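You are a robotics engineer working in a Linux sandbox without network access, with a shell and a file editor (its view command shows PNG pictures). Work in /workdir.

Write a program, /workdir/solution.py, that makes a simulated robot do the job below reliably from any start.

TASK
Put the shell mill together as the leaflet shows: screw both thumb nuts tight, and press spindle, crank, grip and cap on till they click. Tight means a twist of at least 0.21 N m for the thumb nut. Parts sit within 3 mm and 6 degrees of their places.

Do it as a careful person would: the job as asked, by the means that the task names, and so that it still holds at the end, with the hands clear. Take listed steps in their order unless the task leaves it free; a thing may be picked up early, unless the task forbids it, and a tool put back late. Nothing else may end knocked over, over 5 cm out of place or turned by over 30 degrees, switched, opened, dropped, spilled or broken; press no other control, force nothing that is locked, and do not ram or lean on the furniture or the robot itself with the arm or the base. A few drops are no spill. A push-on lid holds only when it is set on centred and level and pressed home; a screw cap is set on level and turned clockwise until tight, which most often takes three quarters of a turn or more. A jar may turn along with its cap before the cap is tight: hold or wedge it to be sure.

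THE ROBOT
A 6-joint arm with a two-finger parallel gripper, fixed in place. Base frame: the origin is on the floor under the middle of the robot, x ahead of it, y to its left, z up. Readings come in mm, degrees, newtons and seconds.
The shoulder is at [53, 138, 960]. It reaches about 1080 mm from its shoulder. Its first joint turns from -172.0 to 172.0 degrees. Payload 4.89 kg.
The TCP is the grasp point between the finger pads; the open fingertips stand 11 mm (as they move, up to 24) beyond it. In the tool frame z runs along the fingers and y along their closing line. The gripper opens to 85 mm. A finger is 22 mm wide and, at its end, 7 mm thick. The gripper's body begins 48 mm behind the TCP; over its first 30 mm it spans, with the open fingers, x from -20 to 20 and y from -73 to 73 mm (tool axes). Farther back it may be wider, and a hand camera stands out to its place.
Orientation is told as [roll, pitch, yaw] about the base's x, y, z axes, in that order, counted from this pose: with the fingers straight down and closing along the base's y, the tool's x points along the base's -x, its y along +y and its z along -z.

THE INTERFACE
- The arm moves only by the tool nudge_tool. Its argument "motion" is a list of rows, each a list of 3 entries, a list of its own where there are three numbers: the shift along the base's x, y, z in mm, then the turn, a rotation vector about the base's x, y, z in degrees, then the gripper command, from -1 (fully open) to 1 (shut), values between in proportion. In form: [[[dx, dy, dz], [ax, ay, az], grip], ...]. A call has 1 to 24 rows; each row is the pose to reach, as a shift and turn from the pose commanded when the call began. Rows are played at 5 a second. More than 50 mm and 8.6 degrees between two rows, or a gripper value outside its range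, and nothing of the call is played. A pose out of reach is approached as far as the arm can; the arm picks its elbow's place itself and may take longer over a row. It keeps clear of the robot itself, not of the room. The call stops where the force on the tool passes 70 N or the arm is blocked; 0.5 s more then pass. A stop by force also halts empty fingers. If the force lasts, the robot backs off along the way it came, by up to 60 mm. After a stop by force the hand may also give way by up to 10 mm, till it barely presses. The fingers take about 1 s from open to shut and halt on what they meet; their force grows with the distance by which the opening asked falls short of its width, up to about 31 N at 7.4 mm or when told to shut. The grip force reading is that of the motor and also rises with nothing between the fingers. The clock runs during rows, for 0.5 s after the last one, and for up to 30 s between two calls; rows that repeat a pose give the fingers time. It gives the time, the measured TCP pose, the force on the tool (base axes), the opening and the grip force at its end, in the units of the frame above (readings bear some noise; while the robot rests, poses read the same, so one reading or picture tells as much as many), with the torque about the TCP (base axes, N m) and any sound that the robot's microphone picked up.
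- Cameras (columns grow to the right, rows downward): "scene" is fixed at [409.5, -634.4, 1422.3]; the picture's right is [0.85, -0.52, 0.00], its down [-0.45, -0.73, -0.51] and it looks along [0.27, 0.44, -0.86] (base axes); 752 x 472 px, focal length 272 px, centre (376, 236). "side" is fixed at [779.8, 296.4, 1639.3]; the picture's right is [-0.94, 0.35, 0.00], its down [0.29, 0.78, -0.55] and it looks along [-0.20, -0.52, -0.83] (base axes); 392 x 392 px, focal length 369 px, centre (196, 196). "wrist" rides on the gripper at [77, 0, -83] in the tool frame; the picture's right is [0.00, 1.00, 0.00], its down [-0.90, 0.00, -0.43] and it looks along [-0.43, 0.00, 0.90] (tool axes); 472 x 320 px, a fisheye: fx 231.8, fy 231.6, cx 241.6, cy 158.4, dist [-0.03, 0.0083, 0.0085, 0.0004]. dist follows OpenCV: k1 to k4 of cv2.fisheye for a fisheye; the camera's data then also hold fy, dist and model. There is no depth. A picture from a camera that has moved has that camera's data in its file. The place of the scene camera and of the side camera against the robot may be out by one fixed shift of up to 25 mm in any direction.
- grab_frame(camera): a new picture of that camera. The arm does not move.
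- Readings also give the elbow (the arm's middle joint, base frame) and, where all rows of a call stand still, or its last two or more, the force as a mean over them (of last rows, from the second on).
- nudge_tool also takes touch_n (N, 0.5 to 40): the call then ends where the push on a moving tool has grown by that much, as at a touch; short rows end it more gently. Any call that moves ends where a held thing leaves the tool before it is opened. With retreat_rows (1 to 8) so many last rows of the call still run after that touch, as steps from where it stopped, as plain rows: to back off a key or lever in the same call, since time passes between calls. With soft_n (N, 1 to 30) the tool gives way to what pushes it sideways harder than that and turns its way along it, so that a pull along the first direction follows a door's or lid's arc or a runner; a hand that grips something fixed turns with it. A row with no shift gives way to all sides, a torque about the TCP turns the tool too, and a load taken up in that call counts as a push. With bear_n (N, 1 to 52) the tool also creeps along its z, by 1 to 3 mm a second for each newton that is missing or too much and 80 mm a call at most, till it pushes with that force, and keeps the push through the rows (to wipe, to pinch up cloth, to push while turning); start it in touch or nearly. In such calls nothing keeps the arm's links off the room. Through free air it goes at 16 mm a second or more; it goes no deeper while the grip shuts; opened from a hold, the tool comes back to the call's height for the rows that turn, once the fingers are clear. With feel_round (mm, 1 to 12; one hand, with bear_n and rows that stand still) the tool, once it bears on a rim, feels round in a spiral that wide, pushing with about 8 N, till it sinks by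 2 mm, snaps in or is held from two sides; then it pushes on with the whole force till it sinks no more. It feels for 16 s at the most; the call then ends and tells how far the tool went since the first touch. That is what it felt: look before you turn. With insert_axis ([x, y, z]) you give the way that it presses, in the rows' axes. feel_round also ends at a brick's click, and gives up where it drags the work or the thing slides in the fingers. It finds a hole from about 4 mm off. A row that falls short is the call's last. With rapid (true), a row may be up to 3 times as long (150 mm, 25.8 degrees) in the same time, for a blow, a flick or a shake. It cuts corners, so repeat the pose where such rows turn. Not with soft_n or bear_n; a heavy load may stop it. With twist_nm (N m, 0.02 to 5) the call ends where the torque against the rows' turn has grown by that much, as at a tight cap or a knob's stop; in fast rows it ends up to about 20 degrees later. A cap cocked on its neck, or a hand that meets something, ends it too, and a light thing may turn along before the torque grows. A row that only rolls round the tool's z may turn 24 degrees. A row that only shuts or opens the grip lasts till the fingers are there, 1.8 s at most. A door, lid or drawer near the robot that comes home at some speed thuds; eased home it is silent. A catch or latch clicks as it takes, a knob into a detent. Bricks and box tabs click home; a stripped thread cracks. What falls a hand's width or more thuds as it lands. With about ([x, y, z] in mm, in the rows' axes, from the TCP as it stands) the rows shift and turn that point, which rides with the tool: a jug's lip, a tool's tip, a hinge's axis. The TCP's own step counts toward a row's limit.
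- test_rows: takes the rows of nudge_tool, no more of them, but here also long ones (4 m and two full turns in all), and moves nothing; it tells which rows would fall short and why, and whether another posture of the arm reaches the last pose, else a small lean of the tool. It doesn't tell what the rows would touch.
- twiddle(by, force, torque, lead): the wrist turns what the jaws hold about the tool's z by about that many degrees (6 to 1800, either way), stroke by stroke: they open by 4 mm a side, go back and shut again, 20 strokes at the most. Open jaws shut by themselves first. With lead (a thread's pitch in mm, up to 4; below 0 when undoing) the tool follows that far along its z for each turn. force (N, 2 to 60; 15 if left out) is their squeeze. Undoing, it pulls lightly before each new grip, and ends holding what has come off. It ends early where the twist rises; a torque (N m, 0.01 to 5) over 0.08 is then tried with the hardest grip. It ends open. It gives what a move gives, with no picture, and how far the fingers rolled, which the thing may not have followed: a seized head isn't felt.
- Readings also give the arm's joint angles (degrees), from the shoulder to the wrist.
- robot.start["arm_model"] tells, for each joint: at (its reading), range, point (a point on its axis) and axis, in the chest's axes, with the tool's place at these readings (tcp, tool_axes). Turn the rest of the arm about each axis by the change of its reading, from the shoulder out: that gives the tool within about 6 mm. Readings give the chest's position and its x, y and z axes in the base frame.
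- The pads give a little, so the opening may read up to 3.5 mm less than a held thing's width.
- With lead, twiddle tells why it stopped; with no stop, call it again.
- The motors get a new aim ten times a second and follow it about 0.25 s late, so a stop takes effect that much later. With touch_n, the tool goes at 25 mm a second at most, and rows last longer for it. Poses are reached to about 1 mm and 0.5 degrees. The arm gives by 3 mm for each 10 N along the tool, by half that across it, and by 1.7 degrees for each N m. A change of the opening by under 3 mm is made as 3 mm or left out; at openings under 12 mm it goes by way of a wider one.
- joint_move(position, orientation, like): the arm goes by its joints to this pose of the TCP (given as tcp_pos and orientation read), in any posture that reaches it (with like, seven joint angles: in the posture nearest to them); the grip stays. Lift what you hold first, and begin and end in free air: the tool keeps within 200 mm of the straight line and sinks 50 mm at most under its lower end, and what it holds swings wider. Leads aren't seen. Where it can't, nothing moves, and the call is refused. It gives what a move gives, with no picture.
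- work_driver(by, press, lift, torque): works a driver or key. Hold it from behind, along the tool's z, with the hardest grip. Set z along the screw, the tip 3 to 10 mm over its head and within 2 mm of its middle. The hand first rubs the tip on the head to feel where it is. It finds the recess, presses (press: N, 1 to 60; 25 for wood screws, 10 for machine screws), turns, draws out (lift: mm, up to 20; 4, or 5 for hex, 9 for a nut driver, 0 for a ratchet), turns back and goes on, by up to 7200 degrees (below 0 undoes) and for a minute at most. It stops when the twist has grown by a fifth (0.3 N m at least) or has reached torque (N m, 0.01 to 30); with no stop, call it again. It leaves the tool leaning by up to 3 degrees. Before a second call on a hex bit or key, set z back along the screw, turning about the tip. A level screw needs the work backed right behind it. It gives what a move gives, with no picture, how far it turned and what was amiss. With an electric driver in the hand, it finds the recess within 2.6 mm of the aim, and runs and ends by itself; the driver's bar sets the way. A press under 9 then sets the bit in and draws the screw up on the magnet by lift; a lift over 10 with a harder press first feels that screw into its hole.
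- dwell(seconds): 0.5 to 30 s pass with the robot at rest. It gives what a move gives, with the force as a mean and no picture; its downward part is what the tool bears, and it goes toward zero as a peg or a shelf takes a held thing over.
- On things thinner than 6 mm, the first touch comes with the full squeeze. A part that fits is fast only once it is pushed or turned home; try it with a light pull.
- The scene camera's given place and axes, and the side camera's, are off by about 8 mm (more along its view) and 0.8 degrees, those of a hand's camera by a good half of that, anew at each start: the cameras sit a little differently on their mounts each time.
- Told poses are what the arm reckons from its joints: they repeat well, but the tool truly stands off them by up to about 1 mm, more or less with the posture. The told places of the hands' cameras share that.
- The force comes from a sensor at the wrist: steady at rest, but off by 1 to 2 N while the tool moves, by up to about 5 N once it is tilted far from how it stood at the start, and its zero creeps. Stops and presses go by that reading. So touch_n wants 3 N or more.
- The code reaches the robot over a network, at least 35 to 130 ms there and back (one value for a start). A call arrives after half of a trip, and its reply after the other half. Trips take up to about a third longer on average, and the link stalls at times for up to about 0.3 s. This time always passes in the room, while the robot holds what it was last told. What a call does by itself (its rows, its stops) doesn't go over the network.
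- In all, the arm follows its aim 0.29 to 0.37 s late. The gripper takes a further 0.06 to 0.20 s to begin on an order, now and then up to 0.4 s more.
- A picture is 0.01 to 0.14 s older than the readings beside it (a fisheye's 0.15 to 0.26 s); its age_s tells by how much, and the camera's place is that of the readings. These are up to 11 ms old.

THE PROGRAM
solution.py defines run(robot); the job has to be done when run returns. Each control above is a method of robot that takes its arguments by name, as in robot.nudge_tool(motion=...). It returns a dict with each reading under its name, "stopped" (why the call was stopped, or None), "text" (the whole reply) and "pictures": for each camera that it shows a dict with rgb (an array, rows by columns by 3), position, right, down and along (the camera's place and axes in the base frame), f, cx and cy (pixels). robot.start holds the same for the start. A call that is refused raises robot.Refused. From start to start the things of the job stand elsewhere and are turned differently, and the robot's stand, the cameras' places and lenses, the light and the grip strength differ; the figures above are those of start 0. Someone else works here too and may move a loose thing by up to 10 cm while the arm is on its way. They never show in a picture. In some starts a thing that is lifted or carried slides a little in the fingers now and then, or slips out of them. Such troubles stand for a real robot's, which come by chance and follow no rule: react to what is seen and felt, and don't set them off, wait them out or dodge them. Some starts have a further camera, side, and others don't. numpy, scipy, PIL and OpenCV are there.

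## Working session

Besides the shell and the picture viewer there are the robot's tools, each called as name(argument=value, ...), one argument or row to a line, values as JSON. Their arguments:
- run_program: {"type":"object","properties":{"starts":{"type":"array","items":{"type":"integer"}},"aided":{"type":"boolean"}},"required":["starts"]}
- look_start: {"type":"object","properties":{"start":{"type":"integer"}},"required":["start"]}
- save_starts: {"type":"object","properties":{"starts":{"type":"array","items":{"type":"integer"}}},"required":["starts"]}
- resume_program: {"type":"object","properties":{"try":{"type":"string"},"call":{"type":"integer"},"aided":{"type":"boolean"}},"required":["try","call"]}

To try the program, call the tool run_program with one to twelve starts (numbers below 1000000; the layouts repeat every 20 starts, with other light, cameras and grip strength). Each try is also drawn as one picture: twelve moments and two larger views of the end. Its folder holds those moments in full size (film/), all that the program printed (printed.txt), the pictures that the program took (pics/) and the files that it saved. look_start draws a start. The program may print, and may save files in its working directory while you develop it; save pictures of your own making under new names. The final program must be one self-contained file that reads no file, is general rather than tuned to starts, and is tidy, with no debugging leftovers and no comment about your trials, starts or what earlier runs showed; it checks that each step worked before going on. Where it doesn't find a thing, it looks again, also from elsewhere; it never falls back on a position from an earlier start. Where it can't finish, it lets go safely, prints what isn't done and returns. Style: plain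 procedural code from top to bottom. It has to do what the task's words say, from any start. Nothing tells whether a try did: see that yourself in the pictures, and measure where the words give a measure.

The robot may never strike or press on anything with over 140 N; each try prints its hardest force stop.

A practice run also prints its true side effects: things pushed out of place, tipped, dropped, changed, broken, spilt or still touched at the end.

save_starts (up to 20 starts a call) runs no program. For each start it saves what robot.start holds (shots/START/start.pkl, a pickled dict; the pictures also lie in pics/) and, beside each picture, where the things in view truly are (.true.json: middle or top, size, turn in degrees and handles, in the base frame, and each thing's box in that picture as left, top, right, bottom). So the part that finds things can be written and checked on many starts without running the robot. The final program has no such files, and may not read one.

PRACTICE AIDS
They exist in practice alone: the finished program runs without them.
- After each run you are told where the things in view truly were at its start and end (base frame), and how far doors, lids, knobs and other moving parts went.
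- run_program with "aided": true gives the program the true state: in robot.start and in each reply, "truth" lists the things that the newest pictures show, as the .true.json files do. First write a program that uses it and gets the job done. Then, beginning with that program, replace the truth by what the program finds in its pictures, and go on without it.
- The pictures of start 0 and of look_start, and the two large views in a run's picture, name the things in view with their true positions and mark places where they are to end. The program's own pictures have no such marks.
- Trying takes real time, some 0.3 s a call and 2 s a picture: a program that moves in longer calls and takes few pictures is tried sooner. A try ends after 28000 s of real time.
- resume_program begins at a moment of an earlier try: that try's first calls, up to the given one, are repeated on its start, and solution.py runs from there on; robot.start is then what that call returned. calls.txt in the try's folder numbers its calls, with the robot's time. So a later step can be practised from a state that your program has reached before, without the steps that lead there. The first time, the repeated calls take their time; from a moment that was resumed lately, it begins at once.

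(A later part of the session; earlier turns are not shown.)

```bash
cd /workdir && cat src/d_motion.py src/e_table.py src/e_tparts.py
```

```text
# ---------------------------------------------------------------- the arm

JOINTS = [0, 1, 3, 4, 5, 6]  # the readings that belong to real joints


def arm_links(angles):
    """For rows of joint angles: the tool's pose, and a point on each joint's axis with that axis."""
    model = W.arm
    pose, points, axes = np.tile(W.chest, (len(angles), 1, 1)), [], []
    for column, joint in enumerate(JOINTS):
        point, axis = np.array(model['point'][joint]), unit(np.array(model['axis'][joint]))
        points.append(pose[:, :3, :3] @ point + pose[:, :3, 3])
        axes.append(pose[:, :3, :3] @ axis)
        step = np.tile(np.eye(4), (len(angles), 1, 1))
        step[:, :3, :3] = Rotation.from_rotvec(np.outer(angles[:, column] - model['at'][joint], axis), True).as_matrix()
        step[:, :3, 3] = point - step[:, :3, :3] @ point
        pose = pose @ step
    tool = shift(*model['tcp'])
    tool[:3, :3] = Rotation.from_matrix(np.array(model['tool_axes']).T).as_matrix()
    return pose @ tool, np.stack(points, 1), np.stack(axes, 1)


def arm_angles(poses, slack=0):
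    """The elbow-up joint angles for these poses of the tool, and which of them the arm takes with ease."""
    poses = np.array(poses)
    wrists = poses[:, :3, 3] - 240 * poses[:, :3, 2]
    base = np.degrees(np.arctan2(wrists[:, 1], wrists[:, 0]) - np.arcsin(133 / np.maximum(norm(wrists[:, :2], axis=1), 140)))
    angles = np.tile([0.0, 15, 95, 110, 90, 0], (len(poses), 1))
    angles[:, 0] = base
    left = np.swapaxes(arm_links(angles)[0][:, :3, :3], 1, 2) @ poses[:, :3, :3]
    angles[:, 5] = np.degrees(np.arctan2(left[:, 1, 0] - left[:, 0, 1], left[:, 0, 0] + left[:, 1, 1]))
    for _ in range(12):
        tools, points, axes = arm_links(angles)
        swing = np.radians(rotvec(poses[:, :3, :3] @ np.swapaxes(tools[:, :3, :3], 1, 2)))
        miss = np.hstack([(poses - tools)[:, :3, 3] / 300, swing])
        moves = np.concatenate([np.cross(axes, tools[:, None, :3, 3] - points) / 300, axes], 2)
        step = np.linalg.solve(moves @ np.swapaxes(moves, 1, 2) + 1e-3 * np.eye(6), moves @ miss[..., None])[..., 0]
        angles += np.degrees(step / np.maximum(1, np.abs(step).max(1, keepdims=True) / 0.5))
    angles[:, 5] = (angles[:, 5] + 180) % 360 - 180
    within = np.all((angles + slack > [-102, -80, 22, -40, 25, -160]) & (angles - slack < [160, 100, 150, 240, 155, 160]), 1)
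    return angles, within & (norm(miss, axis=1) < 0.01)


def note(reply):
    """Keeps a reply's readings."""
    W.reply = reply
    W.read = shift(*reply['tcp_pos'])
    W.read[:3, :3] = Rotation.from_euler('xyz', reply['orientation'], degrees=True).as_matrix() @ DOWN[:3, :3]
    W.tool = shift(*W.bias) @ W.read
    W.width, W.angles = reply['width'], np.array(reply['joint angles'])[JOINTS]
    W.force = np.array(reply.get('mean force', reply['contact_force']))
    W.clicks += any(line.startswith('heard') and 'snap' in line for line in reply['text'].splitlines())
    return reply


def play(poses, opening=None, rest=0, **options):
    """Leads the tool through the poses.  Gives why it stopped short, or None."""
    W.opening = W.opening if opening is None else opening
    grip = float(np.clip(1 - W.opening / 42.5, -1, 1))
    poses = list(poses) + [poses[-1]] * rest
    while poses:
        count = len(poses) if len(poses) <= 24 else min(24, len(poses) - rest - 1)
        batch, poses = poses[:count], poses[count:]
        rows = [[(pose[:3, 3] - W.aim[:3, 3]).tolist(), rotvec(pose @ inv(W.aim)).tolist(), grip] for pose in batch]
        reply = note(W.robot.nudge_tool(motion=rows, **options))
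        stopped = reply['stopped'] or ('out of reach' if 'out of reach' in reply['text'] else None)
        W.aim = batch[-1]
        astray = norm((W.aim - W.tool)[:3, 3]) > 1.2 or norm(rotvec(W.aim @ inv(W.tool))) > 0.6
        if stopped or 'bear_n' in options or (astray and rest and not poses and norm(W.force) < 6):
            W.aim = W.tool
        if stopped:
            return stopped
    return None


def move(pose, step=15.0, opening=None, rest=0, **options):
    return play(line(W.aim, pose, step), opening, rest, **options)


def set_opening(width):
    play([W.aim], width, rest=2)


def snap():
    """A view from the hand camera.  Its pose also tells the small fixed error of the tool's readings."""
    view = make_view(W.robot.grab_frame(camera='wrist')['pictures']['wrist'])
    view.hand = [*gripper(W.width, 1.0), block((-22, 22), (-75, 75), (-70, -44))]
    view.screens = [(mesh(*view.hand), view.tool)]
    change = (view.tool[:3, 3] - W.tool[:3, 3]) * (0.3 if W.bias.any() else 1.0)
    W.bias, W.tool, W.aim = W.bias + change, shift(*change) @ W.tool, shift(*change) @ W.aim
    return view


# ---------------------------------------------------------------- keeping clear

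CELL, CORNER, CELLS = 2.0, np.array([-640.0, -340.0]), (640, 400)  # a map of heights in the board's frame
BOARD = (-340, 340, -190, 90)  # the white board's edges in the board's frame
BOARD_THICK, TABLE_FRONT = 10.0, -232.0
BOARD_SHAPE = mesh(block(BOARD[:2], BOARD[2:], (-BOARD_THICK, 0)))


def cells(points):
    """The map's cells under points of the board's frame."""
    index = ((points[..., :2] - CORNER) / CELL).astype(int)
    return np.clip(index[..., 0], 0, CELLS[0] - 1), np.clip(index[..., 1], 0, CELLS[1] - 1)


def ground(points):
    """The height of the board or the table under points of the board's frame."""
    x, y = points[..., 0], points[..., 1]
    return np.where((x > BOARD[0]) & (x < BOARD[1]) & (y > BOARD[2]) & (y < BOARD[3]), 0.0, -BOARD_THICK)


def height_map(without=None):
    """The heights of all that is known to stand on the table, a little widened."""
    heights = np.maximum(W.fixed, W.clutter)
    for part in W.parts:
        if part is not without and part is not W.held:
            points = apply(inv(W.site) @ part.pose, SKINS[part.kind])
            np.maximum.at(heights, cells(points), points[:, 2] + 2)
    return cv2.dilate(heights, np.ones((3, 3), np.uint8))


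def room(poses, points, heights):
    """For each pose of the tool, how far these points of it stay above the map."""
    local = inv(W.site) @ np.array(poses)
    points = points @ np.swapaxes(local[:, :3, :3], 1, 2) + local[:, None, :3, 3]
    return (points[..., 2] - heights[cells(points)]).min(1)


def arm_room(angles, heights):
    """For each posture, how far the wrist and the forearm stay above the map."""
    tools, points, axes = arm_links(angles)
    wrist = tools[:, :3, 3] - 142 * tools[:, :3, 2]
    joints = [wrist, points[:, 5], points[:, 4], points[:, 3], (points[:, 3] * 3 + points[:, 2]) / 4]
    centres = np.stack(joints + [(a + b) / 2 for a, b in zip(joints, joints[1:])], 1)
    ball = 68 * unit(np.array([p for p in product((-2, -1, 0, 1, 2), (-2, -1, 0, 1, 2), (-2, -1, 0)) if any(p)], float))
    points = apply(inv(W.site), (centres[:, 1:, None] + ball).reshape(len(angles), -1, 3))
    wide = cv2.dilate(heights, np.ones((15, 15), np.uint8))
    return (points[..., 2] - wide[cells(points)]).min(1)


def carried_points(width):
    points = hand_points(width)
    return points if W.held is None else np.vstack([points, apply(W.in_hand, SKINS[W.held.kind][::3])])


def roof(heights):
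    """The taut line over evenly spaced heights."""
    corners = [0]
    while corners[-1] < len(heights) - 1:
        rest = heights[corners[-1] + 1:] - heights[corners[-1]]
        corners.append(corners[-1] + 1 + np.argmax(rest / np.arange(1, len(rest) + 1)))
    return np.interp(np.arange(len(heights)), corners, heights[corners])


def way_to(goal, opening):
    """A path to a pose, no higher than is needed to clear what stands in the way, and within the arm's reach."""
    angles, heights = arm_angles([goal])[0][0], height_map()
    wide = cv2.dilate(heights, np.ones((9, 9), np.uint8))
    points = carried_points(max(W.width, opening))
    start, end = W.aim[:3, 3], goal[:3, 3]
    shares = np.linspace(0, 1, int(max(norm(end - start) / 12, norm(angles - W.angles) / 3)) + 3)
    path = arm_links(W.angles + np.outer(shares, angles - W.angles))[0]
    path[0], path[-1] = W.aim, goal
    outward = unit((start + end) * [1, 1, 0])
    for bend in (0, 60, -60, 130, -130, 220):
        path[:, :3, 3] = start + np.outer(shares, end - start) - bend * np.outer(np.sin(np.pi * shares), outward)
        for _ in range(2):
            lack = np.maximum(12 - room(path, points, wide), 6 - arm_room(arm_angles(path)[0], heights))
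            path[:, 2, 3] = roof(path[:, 2, 3] + maximum_filter1d(np.maximum(lack, 0), 3))
        if arm_angles(path, slack=8)[1].all():
            return [W.aim, *path, goal]
    raise Trouble('there is no free way for the hand')


def travel(goal, opening=None, rest=2):
    """Goes to a pose through free air."""
    opening = W.opening if opening is None else opening
    stopped = play(paced(way_to(goal, opening)), opening, rest)
    if not stopped and rest and 1.5 < norm((W.tool - goal)[:3, 3]) < 15:
        stopped = move(goal, 4, rest=rest, touch_n=6)
    if stopped or (rest and norm((W.tool - goal)[:3, 3]) > 5):
        raise Trouble(stopped or 'the arm did not get there')


def paced(poses):
    """Rows along a path that start and end gently and slow down at its corners."""
    fine = [poses[0]]
    for pose in poses[1:]:
        fine += line(fine[-1], pose, 3.0, 0.8)
    fine = np.array(fine)
    ways = np.diff(fine[:, :3, 3], axis=0)
    costs = np.maximum(norm(ways, axis=1) / 40, norm(rotvec(fine[1:] @ inv(fine[:-1])), axis=1) / 7.4)
    slow = np.r_[1, norm(np.diff(unit(ways), axis=0), axis=1) > 0.7].astype(float)
    slow[-1] = 1
    done = np.cumsum(costs)
    nearest = np.abs(done[:, None] - done[slow > 0]).min(1)
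    clock = np.cumsum(costs / np.clip(np.sqrt(nearest + 0.05), 0.3, 1))
    ticks = np.linspace(0, clock[-1], int(np.ceil(clock[-1])) + 2)[1:]
    return list(fine[1:][np.minimum(np.searchsorted(clock, ticks), len(clock) - 1)])[:-1] + [poses[-1]]


def camera_pose(target, yaw, pitch, distance):
    """The tool's pose at which its camera looks at a point from this far, pitch degrees under the level."""
    pose = hand(heading(W.site[:3, 0]) + yaw, pitch - 64.5)
    camera = pose @ CAMERA @ W.mount
    return shift(*(target - distance * camera[:3, 2] - camera[:3, 3])) @ pose


def look(pose, opening=None):
    travel(pose, opening, rest=3)
    return snap()


def viewpoint(target, distance, pitch, taken=(), without=None):
    """The handiest pose from which the camera sees a point at about this pitch, well apart from the views taken."""
    choices = np.array(list(product(range(0, 360, 30), (45, 55, 65, 78, 90), (1, 1.3))), float)
    poses = np.array([camera_pose(target, yaw, slope, distance * far) for yaw, slope, far in choices])
    eyes = (poses @ CAMERA)[:, :3, 3]
    angles, easy = arm_angles(poses)
    heights = height_map()
    wide = cv2.dilate(heights, np.ones((9, 9), np.uint8))
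    easy &= (room(poses, carried_points(W.width), wide) > 12) & (arm_room(angles, heights) > 8)
    rays = apply(inv(W.site), target + (eyes - target)[:, None] * np.linspace(0.12, 1, 40)[:, None])
    blocked = np.any(rays[..., 2] < cv2.dilate(height_map(without), np.ones((7, 7), np.uint8))[cells(rays)], 1)
    costs = np.abs(angles - W.angles).max(1) / 12 + np.abs(choices[:, 1] - pitch) / 4 + 20 * choices[:, 2] + 30 * blocked
    costs += np.clip(50 - angles[:, 2], 0, None) / 4 + np.clip(np.abs(angles[:, 5]) - 110, 0, None) / 10
    for view in taken:
        costs += 25 * (unit(eyes - target) @ unit(view.pose[:3, 3] - target) > np.cos(np.radians(32)))
    if not easy.any():
        raise Trouble('there is no place to look from')
    return poses[np.argmin(np.where(easy, costs, np.inf))]


# ---------------------------------------------------------------- finding the board

WHITE, BLUE, WARM = 1, 2, 3


def tints(view):
    """Sorts a picture's pixels into white, blue and warm ones."""
    red, green, blue = np.moveaxis(cv2.GaussianBlur(view.image, (0, 0), 0.8) + 5, 2, 0)
    warmth = (red - blue) / (red + blue)
    white = (green > 100) & (warmth > 0) & (warmth < 0.28) & (np.abs(red - green) < 0.12 * (red + green))
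    return np.select([white, (warmth <= 0) & (blue > 55), (warmth > 0.28) & (red > 1.2 * green)], [WHITE, BLUE, WARM])


def sample(view, layer, points):
    """What a layer of the picture holds at points of the base frame; 0 outside of it."""
    pixels = project(view, points)
    inside = in_picture(view, pixels) & ((points - view.pose[:3, 3]) @ view.pose[:3, 2] > 0)
    index = np.where(inside[..., None], pixels + 0.5, 0).astype(int)
    return layer[index[..., 1], index[..., 0]] * inside


def stand(places):
    """Upright poses from rows of x, y, z and heading."""
    poses = np.tile(np.eye(4), (len(places), 1, 1))
    poses[:, :3, :3] = Rotation.from_euler('z', places[:, 3:], degrees=True).as_matrix()
    poses[:, :3, 3] = places[:, :3]
    return poses


def search(views, marks, frame, low, high, batches=3):
    """The upright pose, between bounds in a frame, at which most marks (x, y, z, tint) show their tint; and that share."""
    random, layers, marks = np.random.default_rng(0), [tints(view) for view in views], np.array(marks, float)
    best, spread = np.zeros((0, 4)), np.subtract(high, low) / (1000 * batches) ** 0.25
    for number in range(-batches, 9):
        if number < 0:
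            places = np.vstack([best, random.uniform(low, high, (1000, 4))])
        else:
            places = np.vstack([best, np.repeat(best, 25, 0) + random.normal(size=(1000, 4)) * spread * 0.65 ** number])
        poses = frame @ stand(places)
        points = marks[:, :3] @ np.swapaxes(poses[:, :3, :3], 1, 2) + poses[:, None, :3, 3]
        shares = np.array([(sample(view, layer, points) == marks[:, 3]).mean(1) for view, layer in zip(views, layers)])
        order = np.argsort(-shares.sum(0))[:40]
        best = places[order]
    return poses[order[0]], shares[:, order[0]].max()


def rim(xs, ys, step):
    """Points round a rectangle."""
    across, along = np.arange(xs[0], xs[1], step), np.arange(ys[0], ys[1], step)
    return [(x, y) for x in across for y in ys] + [(x, y) for x in xs for y in along]


def board_marks(gaps):
    marks = [(x, y, 74, WARM) for x, y in rim((-50, 50), (-48, 48), 20)]
    for gap in gaps:
        for sign, z, tint in ((-1, 0, WHITE), (1, -BOARD_THICK, BLUE)):
            edges = np.array(BOARD) + sign * gap * np.array([-1, 1, -1, 1])
            marks += [(x, y, z, tint) for x, y in rim(edges[:2], edges[2:], 80)]
    return marks


def leaflet_marks():
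    """Its white margin, and the blue table round its foot."""
    half, deep, high = LEAFLET.size / [2, 2, 1]
    slope = [(x, -deep * (1 - z / high), z, WHITE) for x, z in rim((6 - half, half - 6), (6, high - 6), 30)]
    foot = [(x, -deep - gap, 0, BLUE) for x in np.linspace(-half, half, 12) for gap in (6, 14)]
    return slope + foot + [(x, y - deep, 0, BLUE) for x in (-half - 12, half + 12) for y in (0, 20, 40, 60)]


# ---------------------------------------------------------------- finding the parts

# A hue is the logarithms of red over green and of green over blue, with the board as white.
TABLE_HUE = np.array([-0.23, -0.2])


def floor_plan():
    """The middle of each cell of the map, on the board or the table."""
    plan = np.stack(np.meshgrid(*[CORNER[i] + CELL * (np.arange(CELLS[i]) + 0.5) for i in (0, 1)], indexing='ij'), -1)
    return np.dstack([plan, ground(plan)])


def light(view):
    """A picture's brightness and hue, as logarithms."""
    logs = np.log(cv2.GaussianBlur(view.image, (0, 0), 0.5) + 6) - W.white
    return np.dstack([logs.mean(2), logs[..., :2] - logs[..., 1:]]).astype(np.float32)


def hand_mask(view):
    """Where the hand is in the picture."""
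    mask = np.zeros(view.image.shape[:2], np.uint8)
    for solid in view.hand:
        cv2.fillConvexPoly(mask, cv2.convexHull(project(view, apply(view.tool, skin(mesh(solid), 12))).astype(np.int32)), 1)
    return cv2.dilate(mask, np.ones((13, 13), np.uint8))


def seen_from_above(views):
    """For each cell: how surely all views show something other than bare ground there (0 to 1), its hue, and
    whether it was seen at all."""
    plan = floor_plan()
    points, on_board = apply(W.site, plan), plan[..., 2] == 0
    bare = np.where(on_board[..., None], 0, TABLE_HUE)
    filled, hues, total = np.ones(CELLS, np.float32), np.zeros((*CELLS, 2)), np.full(CELLS, 1e-9)
    for view in views:
        pixels, steep = project(view, points), unit(view.pose[:3, 3] - points)[..., 2]
        flat = cv2.remap(np.dstack([light(view), hand_mask(view)]), pixels.astype(np.float32), None, cv2.INTER_LINEAR)
        valid = in_picture(view, pixels) & (flat[..., 3] == 0) & (steep > 0.62)
        off_hue = norm(flat[..., 1:3] - bare, axis=2)
        plain, level = valid & (off_hue < 0.17), np.zeros(CELLS)
        for size in (61, 31, 21):
            for side in (on_board, ~on_board):
                weight = (plain & side).astype(np.float32)
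                level[side] = (cv2.blur(flat[..., 0] * weight, (size, size)) / (cv2.blur(weight, (size, size)) + 1e-4))[side]
            plain = valid & (off_hue < 0.17) & (flat[..., 0] > level - 0.25)
        patches = cv2.morphologyEx(np.hypot(off_hue, 0.7 * (flat[..., 0] - level)), cv2.MORPH_OPEN, np.ones((4, 4)))
        spots = np.abs(flat[..., 0] - [median_filter(flat[..., 0], size) for size in ((25, 1), (1, 25))]).min(0)
        shown = np.maximum(patches / 0.3 - 0.4, cv2.GaussianBlur(np.minimum(spots, 0.3), (0, 0), 1.0) / 0.15 - 0.15)
        filled[valid] = np.clip(shown, 0, filled)[valid]
        weight = valid * steep ** 12
        hues, total = hues + flat[..., 1:3] * weight[..., None], total + weight
    return filled, hues / total[..., None], total > 1e-3
```

```bash
cd /workdir && cat src/e_uparts.py src/f_grasp.py
```

```text
# How each kind looks from above: its hue (None for steel), length and width.  The easiest to tell come first.
LOOKS = {'drawer': ((0.41, 0.32), 102, 100), 'hopper': ((1.1, 0.14), 78, 78), 'bar': (None, 132, 23),
         'crank': (None, 115, 16), 'nut': ((0.24, 0.9), 27, 27), 'holder': ((0.26, 0.38), 38, 38), 'spindle': (None, 142, 11),
         'grip': ((0.46, 0.53), 31, 31), 'spacer': ((-0.34, -0.59), 21, 21), 'cap': ((0.93, 0.02), 20, 20),
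         'ring': (None, 49, 49), 'cone': (None, 30, 30), 'spring': (None, 16, 16)}


def candidates(kind, filled, hues, free):
    """The likeliest spots (x, y, heading, score) for a kind of part in a map from above."""
    hue, length, width = LOOKS[kind]
    hue, palest = (np.array(hue), 0.5) if hue else (TABLE_HUE, -0.3)
    off_hue = norm(hues - np.clip(hues @ hue / (hue @ hue), palest, 1.3)[..., None] * hue, axis=2)
    alike = (filled * np.exp(-0.5 * (off_hue / 0.16) ** 2)).astype(np.float32)
    if length <= 50:
        _, patches, sizes, _ = cv2.connectedComponentsWithStats((alike > 0.4).astype(np.uint8))
        alike[(patches > 0) & (sizes[patches, cv2.CC_STAT_AREA] * CELL ** 2 > 4 * length * width + 1000)] *= 0.4
    x, y = CELL * (np.mgrid[:91, :91] - 45)
    headings, scores = [0] if length == width else range(0, 180, 5), []
    for angle in np.radians(headings):
        along, across = x * np.cos(angle) + y * np.sin(angle), y * np.cos(angle) - x * np.sin(angle)
        gap = np.hypot(x, y) - width / 2 if length == width else np.maximum(abs(along) - length / 2, abs(across) - width / 2)
        inner, outer = gap < 0, (gap > 2) & (gap < 8)
        scores.append(cv2.filter2D(alike, -1, inner / inner.sum() - outer / outer.sum()))
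    best, found = np.max(scores, 0) * free, []
    for _ in range(4):
        i, j = np.unravel_index(best.argmax(), CELLS)
        if best[i, j] > max(0.05, 0.3 * found[0][3] if found else 0):
            found.append((*(CORNER + CELL * (np.array([i, j]) + 0.5)), headings[np.argmax([s[i, j] for s in scores])], best[i, j]))
        cv2.circle(best, (int(j), int(i)), int(max(0.7 * length, 20) / CELL), 0, -1)
    return found


def ground_gap(kind, pose):
    points = apply(inv(W.site) @ pose, SKINS[kind])
    return (points[:, 2] - ground(points)).min()


def lies(kind, middle, yaw):
    """The ways in which a part may lie on the ground with its middle over a point of the board's frame."""
    if kind == 'holder':
        turns = [turn(z=angle) for angle in range(0, 90, 15)]
    elif kind == 'drawer':
        turns = [turn(z=yaw + side + angle) for side in range(0, 360, 90) for angle in (-15, -10, -5, 0, 5, 10, 15)]
    elif kind in ('bar', 'crank', 'spindle'):
        rolls = {'bar': (0, 40, 90), 'crank': (0, 90, -90, 120, -120, 170), 'spindle': (0,)}[kind]
        turns = [turn(z=yaw + end + angle) @ turn(x=roll) @ turn(y=90 * (kind == 'spindle'))
                 for end in (0, 180) for angle in (-7, -3.5, 0, 3.5, 7) for roll in rolls]
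    else:
        slopes = {'hopper': (0, 60, 180), 'grip': (0, 55, 80, 180), 'spring': (0, 45, 90), 'spacer': (0, 45, 90),
                  'cap': (0, 45, 90, 180)}.get(kind, (0, 30, 55, 90, 180))
        turns = [turn(z=angle) @ turn(y=slope) for slope in slopes for angle in range(0, 360, 24 if slope % 180 else 360)]
        turns += [shift(x, y) for x, y in product(max(11, LOOKS[kind][1] / 3.5) * np.array([-1, 0, 1]), repeat=2) if x or y]
    poses = [W.site @ shift(*middle[:2]) @ way @ shift(*-SKINS[kind].mean(0)) for way in turns]
    return [shift(z=-ground_gap(kind, pose)) @ pose for pose in poses]


def tumbled(kind, middles):
    """Poses of a part with its middle at these points, each turned at random."""
    poses = np.tile(np.eye(4), (len(middles), 1, 1))
    poses[:, :3, :3], poses[:, :3, 3] = Rotation.random(len(middles), W.random).as_matrix(), middles
    return poses @ shift(*-SHAPES[kind].middle)


def merit(kind, pose, views, screens, aloft):
    """How well a part lying so explains the views: the edges found, less those missing, in pixels per view."""
    total = 0.0
    for view in views:
        points, directions, outer = outline(SHAPES[kind], pose, view, screens, 1.5)
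        if len(points) > 3:
            miss, weight, _ = find_edges(view, points, directions, 1.5)
            found = np.sqrt(weight) * np.exp(-0.5 * (miss / 0.6) ** 2)
            total += np.sum(np.where(outer, found - 0.35, 0.6 * (found - 0.3))) * 1.5
    gap = ground_gap(kind, pose)
    return total / len(views) * (1 if total < 0 or (aloft and gap > 0) else 1 / (1 + (gap / 6) ** 2))


def slide(kind, pose, views, screens):
    """Shifts a pose to where its outline lies best on edges of the views; gives how well, and the new pose."""
    middle = apply(pose, SHAPES[kind].middle)
    pixel = np.mean([norm(view.pose[:3, 3] - middle) / view.lens['f'] for view in views])
    offsets = pixel * np.array(list(product(np.arange(-12, 13, 1.5), np.arange(-12, 13, 1.5), (-5, -2.5, 0, 2.5))))
    scores = -0.5 * (offsets[:, 2] / pixel) ** 2 / 6
    for view in views:
        points, directions, outer = outline(SHAPES[kind], pose, view, screens, 2.0)
        every = len(points) // 60 + 1
        if len(points) > 3:
            pixels, slopes, (x, y) = across_edges(view, points[::every], directions[::every])
            grid = pixels[:, None] + offsets @ np.swapaxes(slopes, 1, 2)
            tensors = cv2.remap(view.edges, grid.astype(np.float32), None, cv2.INTER_LINEAR)
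            found = np.maximum(np.einsum('nmk,nk->nm', tensors, np.stack([x * x - y * y, 2 * x * y], 1)), 0)
            scores = scores + 2 * every * np.where(outer[::every], 1, 0.6) @ (found - 0.25) / len(views)
    return scores.max(), shift(*offsets[scores.argmax()]) @ pose


def locate(kind, starts, views, screens=(), aloft=False):
    """The best fit of a part from several first guesses: its merit, its pose and the share of its edges found."""
    fits = [slide(kind, pose, views, screens) for pose in starts]
    for count, reaches in ((8, (4, 3, 2.5)), (3, (3, 2.5, 2, 1.5, 1.5))):
        starts = [one[1] for one in sorted(fits, key=lambda one: -one[0])[:count]]
        fits = [fit(SHAPES[kind], pose, views, (6, 6, 3, 20, 20, 20), reaches=reaches, screens=screens) for pose in starts]
        fits = [(merit(kind, pose, views, screens, aloft), pose, share) for pose, share in fits]
    return max(fits, key=lambda one: one[0])


def settle(kind, pose, views):
    """Sets a part that lies nearly level on even ground exactly so, the right way up if both ways are alike."""
    shape = SHAPES[kind]
    middle = apply(pose, shape.middle)
    if kind in EITHER_WAY_UP and pose[2, 2] < 0:
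        pose = pose @ about(shape.middle, turn(x=180))
    foot = ground(apply(inv(W.site) @ pose, SKINS[kind][SKINS[kind][:, 2] < 1]))
    even = np.ptp(foot) == 0 or ground(apply(inv(W.site) @ pose, SKINS[kind].mean(0))) == 0
    if tilt(pose) < (7 if even else 2) and kind != 'spindle' and ground_gap(kind, pose) < 6:
        pose = shift(*middle) @ turn(z=heading(pose[:3, 0])) @ shift(*-shape.middle)
        pose = shift(z=-ground_gap(kind, pose)) @ pose
        pose = fit(shape, pose, views, (5, 5, 0.15, 0.01, 0.01, 10), reaches=(3, 2, 1.5))[0]
    return pose


def shadow(part, views):
    """The cells of the map that a known part covers, or hides from the steepest of the views."""
    points, covered = apply(inv(W.site) @ part.pose, SKINS[part.kind]), np.zeros(CELLS, np.uint8)
    eye = apply(inv(W.site), nearest_views(views, apply(part.pose, SHAPES[part.kind].middle), 1)[0].pose[:3, 3])
    cast = eye + (points - eye) * ((eye[2] - ground(points)) / np.maximum(eye[2] - points[:, 2], 30))[:, None]
    cv2.fillConvexPoly(covered, cv2.convexHull(np.stack(cells(np.vstack([points, cast[points[:, 2] < 110]]))[::-1], 1).astype(np.int32)), 1)
    return cv2.dilate(covered, np.ones((5, 5), np.uint8)) > 0


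def nearest_views(views, point, count):
    def slant(view):
        unseen = not in_picture(view, project(view, point)) or screened(view, point[None])[0]
        return unseen - unit(view.pose[:3, 3] - point)[2]
    return sorted(views, key=slant)[:count]


def new_part(kind, pose, name=None):
    """Adds a part to the known ones.  It has a name once it is where it belongs."""
    W.parts.append(SimpleNamespace(kind=kind, pose=pose, name=name, seat=None, clicks=0))
    return W.parts[-1]


def find_part(kind, views, filled, hues, free):
    """The likeliest pose of a part of this kind on the table, or None."""
    best, best_pose = 0.0, None
    for x, y, yaw, score in candidates(kind, filled, hues, free):
        spot = np.array([x, y, ground(np.array([x, y]))])
        near = nearest_views(views, apply(W.site, spot), 3)
        eye = apply(inv(W.site), near[0].pose[:3, 3])
        spot[1] += (eye[1] - y) * SHAPES[kind].size[2] / 3 / eye[2]
        value, pose, share = locate(kind, lies(kind, spot, yaw), near)
        misled = sum(other == kind and norm(point - apply(pose, SHAPES[kind].middle)) < 20 for other, point in W.misses)
        value *= np.sqrt(score) * 0.5 ** misled
        if value > best:
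            best, best_pose = value, pose
    say('found', kind, best_pose is not None and desc(best_pose), round(best))
    return best_pose


def spindle_in_holder(views):
    """The spindle's pose if it stands in its holder, or None."""
    for holder in [part for part in W.parts if part.kind == 'holder']:
        near = nearest_views(views, holder.pose[:3, 3], 3)
        pose, share = fit(SHAPES['spindle'], holder.pose, near, (2, 2, 0.01, 1, 1, 0.01), screens=screens_for('spindle', holder.pose))
        if share > 0.4:
            return pose
    return None


def screens_for(kind, pose):
    """The known things that may hide some of a loose part."""
    holders = [(SHAPES[part.kind], part.pose) for part in W.parts if kind == 'spindle' and part.kind == 'holder']
    return holders + (built() if np.abs(apply(inv(W.mill) @ pose, SHAPES[kind].middle)[:2]).max() < 115 else [])


def find_parts(kinds, views):
    """Finds parts of these kinds in views from above, and maps whatever else is on the table."""
    filled, hues, seen = seen_from_above(views)
    table = (W.fixed <= 0) & (floor_plan()[..., 1] > TABLE_FRONT)
    free = cv2.erode((table & seen).astype(np.uint8), np.ones((9, 9))) > 0
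    for part in W.parts:
        filled[shadow(part, views)] = 0
    for kind in sorted(kinds, key=list(LOOKS).index):
        pose = spindle_in_holder(views) if kind == 'spindle' else None
        pose = find_part(kind, views, filled, hues, free) if pose is None else pose
        if pose is not None:
            pose = settle(kind, pose, nearest_views(views, pose[:3, 3], 3))
            filled[shadow(new_part(kind, pose, 'holder' if kind == 'holder' else None), views)] = 0
    other = cv2.morphologyEx(((filled > 0.5) & table).astype(np.uint8), cv2.MORPH_OPEN, np.ones((17, 17)))
    other = cv2.dilate(other, np.ones((31, 31))) & (filled > 0.5) & table
    W.clutter = np.where(cv2.dilate(other, np.ones((5, 5))), 70, -BOARD_THICK).astype(np.float32)
# ---------------------------------------------------------------- taking hold

# Round parts: the band that the pads take (width, from, to), and the lowest that a fingertip may reach.
BANDS = {'spindle': (10, 100, 140, 108), 'spring': (16, 0, 12, 1.5), 'cone': (17, 20, 28, 18), 'ring': (48, 0, 22, 9),
         'nut': (27.4, 4.5, 14.3, 1.5), 'spacer': (20, 0, 23, 3), 'cap': (19.6, 0, 14, 3), 'grip': (29.6, 25, 33, 8)}
# How the hand may lean against a part as that goes into the mill, the best first.
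ANY_LEAN = (0, 20, -20, 35, -35, 48, -48)
LEANS = {'spindle': (0, 45, -45), 'spring': (33, 45, -33, -45), 'cone': (33, 45, -33, -45), 'ring': (38, 42, 45, -36),
         'nut': ANY_LEAN, 'spacer': ANY_LEAN, 'cap': ANY_LEAN, 'grip': ANY_LEAN}


def hold(point, yaw, lean, width, depth, aside=0.0, cost=0.0, swing=np.eye(4)):
    """A way to hold a part: the point lies between the pads, depth behind their tips and aside of their middle.

    swing leads from the part's frame as it lies to its frame once it is held.
    """
    pose = shift(*point) @ hand(yaw, lean) @ shift(-aside, 0, depth - fingertip(width))
    return SimpleNamespace(pose=pose, width=width, cost=cost, point=np.array(point, float), yaw=yaw, swing=swing)


def round_holds(kind, leans, lowest, least=5.5):
    """Holds across a round part in which at least so much of its band lies on the pads."""
    width, low, high, _ = BANDS[kind]
    band, holds = np.c_[np.zeros((40, 2)), np.linspace(low, high, 40)], []
    ends = [np.eye(4)] + [about(SHAPES[kind].middle, turn(x=180))] * (kind in EITHER_WAY_UP)
    for (rank, lean), aside, depth in product(enumerate(leans), (-8, -6, -3, 0, 3, 6, 8), np.arange(-6, 14, 1.5)):
        one = hold((0, 0, (low + high) / 2), 0, lean, width, depth, aside)
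        tip = fingertip(width)
        on_pad = apply(inv(one.pose), band)
        touching = np.mean((np.abs(on_pad[:, 0]) < 10.5) & (on_pad[:, 2] < tip) & (on_pad[:, 2] > tip - 37)) * (high - low)
        clear = abs(lean) > 55 or apply(one.pose, [(-11, 0, tip), (11, 0, tip)])[:, 2].min() >= lowest
        if touching >= least and clear and (least < 5 or abs(aside) <= 6 * bool(lean)):
            cost = 1.5 * rank + 12 * (1 - touching / (high - low)) + 0.15 * abs(aside) + 0.2 * abs(min(depth, 7) - 7)
            cost += 3 * max(0, 5.5 - touching) + 2 * max(0, abs(aside) - 6)
            holds += [hold(one.point, yaw, lean, width, depth, aside, cost, end) for yaw in range(0, 360, 15) for end in ends]
    return holds


def fitting_holds(kind):
    """The holds with which a part can go into the mill."""
    if kind == 'drawer':
        return [hold((x, -40, 50), yaw, 0, 8, depth, cost=cost) for yaw in (0, 180)
                for x, depth, cost in ((0, 12, 0), (22, 20, 3), (-22, 20, 3))]
    if kind == 'hopper':
        return [hold(apply(turn(z=yaw), (0, side * 41, 46)), yaw, lean, 4, 5, cost=cost) for yaw in range(0, 360, 15)
                for side in (-1, 1) for lean, cost in ((28, 0), (-28, 3))]
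    if kind == 'bar':
        return [hold((x, 0, 10), yaw, 0, 22, depth, cost=8 - depth + 2 * ((x > 0) == (yaw > 0)))
                for x in (-30, 30) for yaw in (0, 180) for depth in (7.5, 6)]
    if kind == 'crank':
        return [hold((x, 0, 9), yaw, 0, 14, depth, cost=8 - depth + (x - 28) / 8 + 2 * (yaw > 0))
                for x in (28, 45, 62) for yaw in (0, 180) for depth in (7.5, 6)]
    return round_holds(kind, LEANS[kind], BANDS[kind][3])


def moving_holds(part):
    """The holds with which a part can be moved or turned towards upright."""
    if part.kind == 'hopper' and tilt(part.pose) > 110:
        return [hold((0, 0, 5), yaw, lean, 56.6, 1.5, cost=cost) for yaw in range(0, 360, 15)
                for lean, cost in ((130, 0), (-130, 1), (150, 6), (-150, 7))]
    if part.kind in ('drawer', 'hopper'):
        return fitting_holds(part.kind)
    if part.kind in BANDS:
        return round_holds(part.kind, (0, 20, -20, 35, -35, 48, 65, 80, -48, -65, 95, -80, 115, -95, 135, -115), 1.5, 2.5)
    places, wide, thick = ((0, -25, 25, -48, 48), 22, 10) if part.kind == 'bar' else ((46, 32, 60), 14, 9)
    side = min((0, 90, 180, 270), key=lambda roll: tilt(part.pose @ turn(x=roll)) + 10 * (roll > 0))
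    width, deep = (thick, wide) if side % 180 else (wide, thick)
    holds = []
    for (rank, x), end, lean, askew, contact in product(enumerate(places), (0, 180), (0, 20, -20, 35), range(-27, 28, 9), (6.5, 5, 3.5)):
        cost = 1.5 * (rank + 6.5 - contact) + (askew / 9) ** 2 + abs(lean) / 4
        depth = (contact - deep / 2) * np.cos(np.radians(lean)) - 5 * abs(np.sin(np.radians(lean)))
        grasp = hold((x, 0, thick / 2), end, lean, width, depth, cost=cost)
        grasp.swing = about(grasp.point, turn(x=askew))  # the part turns so as the pads meet its faces
        grasp.pose = about(grasp.point, turn(x=side)) @ grasp.pose
        holds.append(grasp)
    return holds


def pad_points(widths):
    return np.vstack([skin(mesh(*gripper(width)[::3]), 3.5) for width in widths])


def hand_fits(poses, widths, heights, least):
    """At which poses the fingers stay at least so far above the map, and the hand and the arm are clear and in reach."""
    whole = hand_points(max(widths))
    fits = room(poses, pad_points(widths), heights) > least
    if fits.any():
        fits[fits] = room(poses[fits], whole[whole[:, 2] < 2], heights) > 4
    if fits.any():
        angles, easy = arm_angles(poses[fits])
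        fits[fits] = easy & (arm_room(angles, heights) > 8)
    return fits


def awkwardness(poses):
    """How far from its handiest posture the arm is at these poses and on the way to them."""
    angles, (farthest, within) = arm_angles(poses)[0], arm_angles(shift(z=40) @ poses @ shift(z=-45))
    return np.abs(angles[:, 5]) / 60 + np.abs(angles[:, 4] - 90) / 40 + np.clip(55 - farthest[:, 2], 0, None) / 6 + 1e3 * ~within


def seat_for(name, grasp, heights):
    """The part's place in the mill's frame, turned (where it is round) so that the hand has room; or None."""
    kind = kind_of(name)
    if kind in ('drawer', 'crank', 'bar'):
        turns = [0, 180] if kind == 'bar' else [0]
    else:
        yaws = {'left nut': (0, 180, 90, 270), 'right nut': (180, 0, 90, 270), 'hopper': (0, 180),
                'spring': (90, 270), 'cone': (90, 270), 'ring': (90, 270)}.get(name, (90, 120, 60, 270))
        turns = [yaw - grasp.yaw for yaw in yaws]
    seats = np.array([PLACES[name] @ turn(z=angle) for angle in turns])
    if kind == 'drawer':
        fits = arm_angles(W.mill @ seats @ grasp.pose)[1]
    else:
        entry, stop, _ = ENTRIES[kind]
        fits = hand_fits(W.mill @ shift(z=max(stop, 0)) @ seats @ grasp.pose, [grasp.width, grasp.width + 10], heights, -1.5)
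        fits &= arm_angles(W.mill @ shift(z=entry + 30) @ seats @ grasp.pose)[1]
    return seats[np.argmax(fits)] if fits.any() else None


def rank_holds(part, holds):
    """The holds that can be taken where the part lies, the best first, each with the opening to come in with."""
    heights = height_map(without=part)
    wide = cv2.dilate(heights, np.ones((7, 7), np.uint8))
    holds = sorted(holds, key=lambda grasp: grasp.cost)
    poses, width, found = part.pose @ np.array([grasp.swing @ grasp.pose for grasp in holds]), holds[0].width, []
    downward = np.flatnonzero(poses[:, 2, 2] < -0.5)
    for batch, (spare, extra) in product(np.array_split(downward, len(downward) // 300 + 1), ((16, 0), (8, 6))):
        if not len(batch) or (len(found) > 250 and holds[batch[0]].cost > min(found)[0]):
            break
        opening = min(width + spare, 85)
        pads = pad_points((width, opening))
        good = batch[room(poses[batch] @ shift(z=-12), pads, heights) > 2]
        good = good[hand_fits(poses[good], (width, opening), heights, 0.9)] if len(good) else good
        if len(good):
            tight = np.clip(-room(poses[good], pads, wide), 0, 12) / 2
            tight += np.clip(20 - room(poses[good], hand_points(opening), wide), 0, 30) / 6
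            costs = [holds[i].cost + extra for i in good] + tight + awkwardness(poses[good])
            found += [(cost, i, opening) for cost, i in zip(costs, good) if cost < 1e3]
    return [(holds[i], opening) for _, i, opening in sorted(found)]
```

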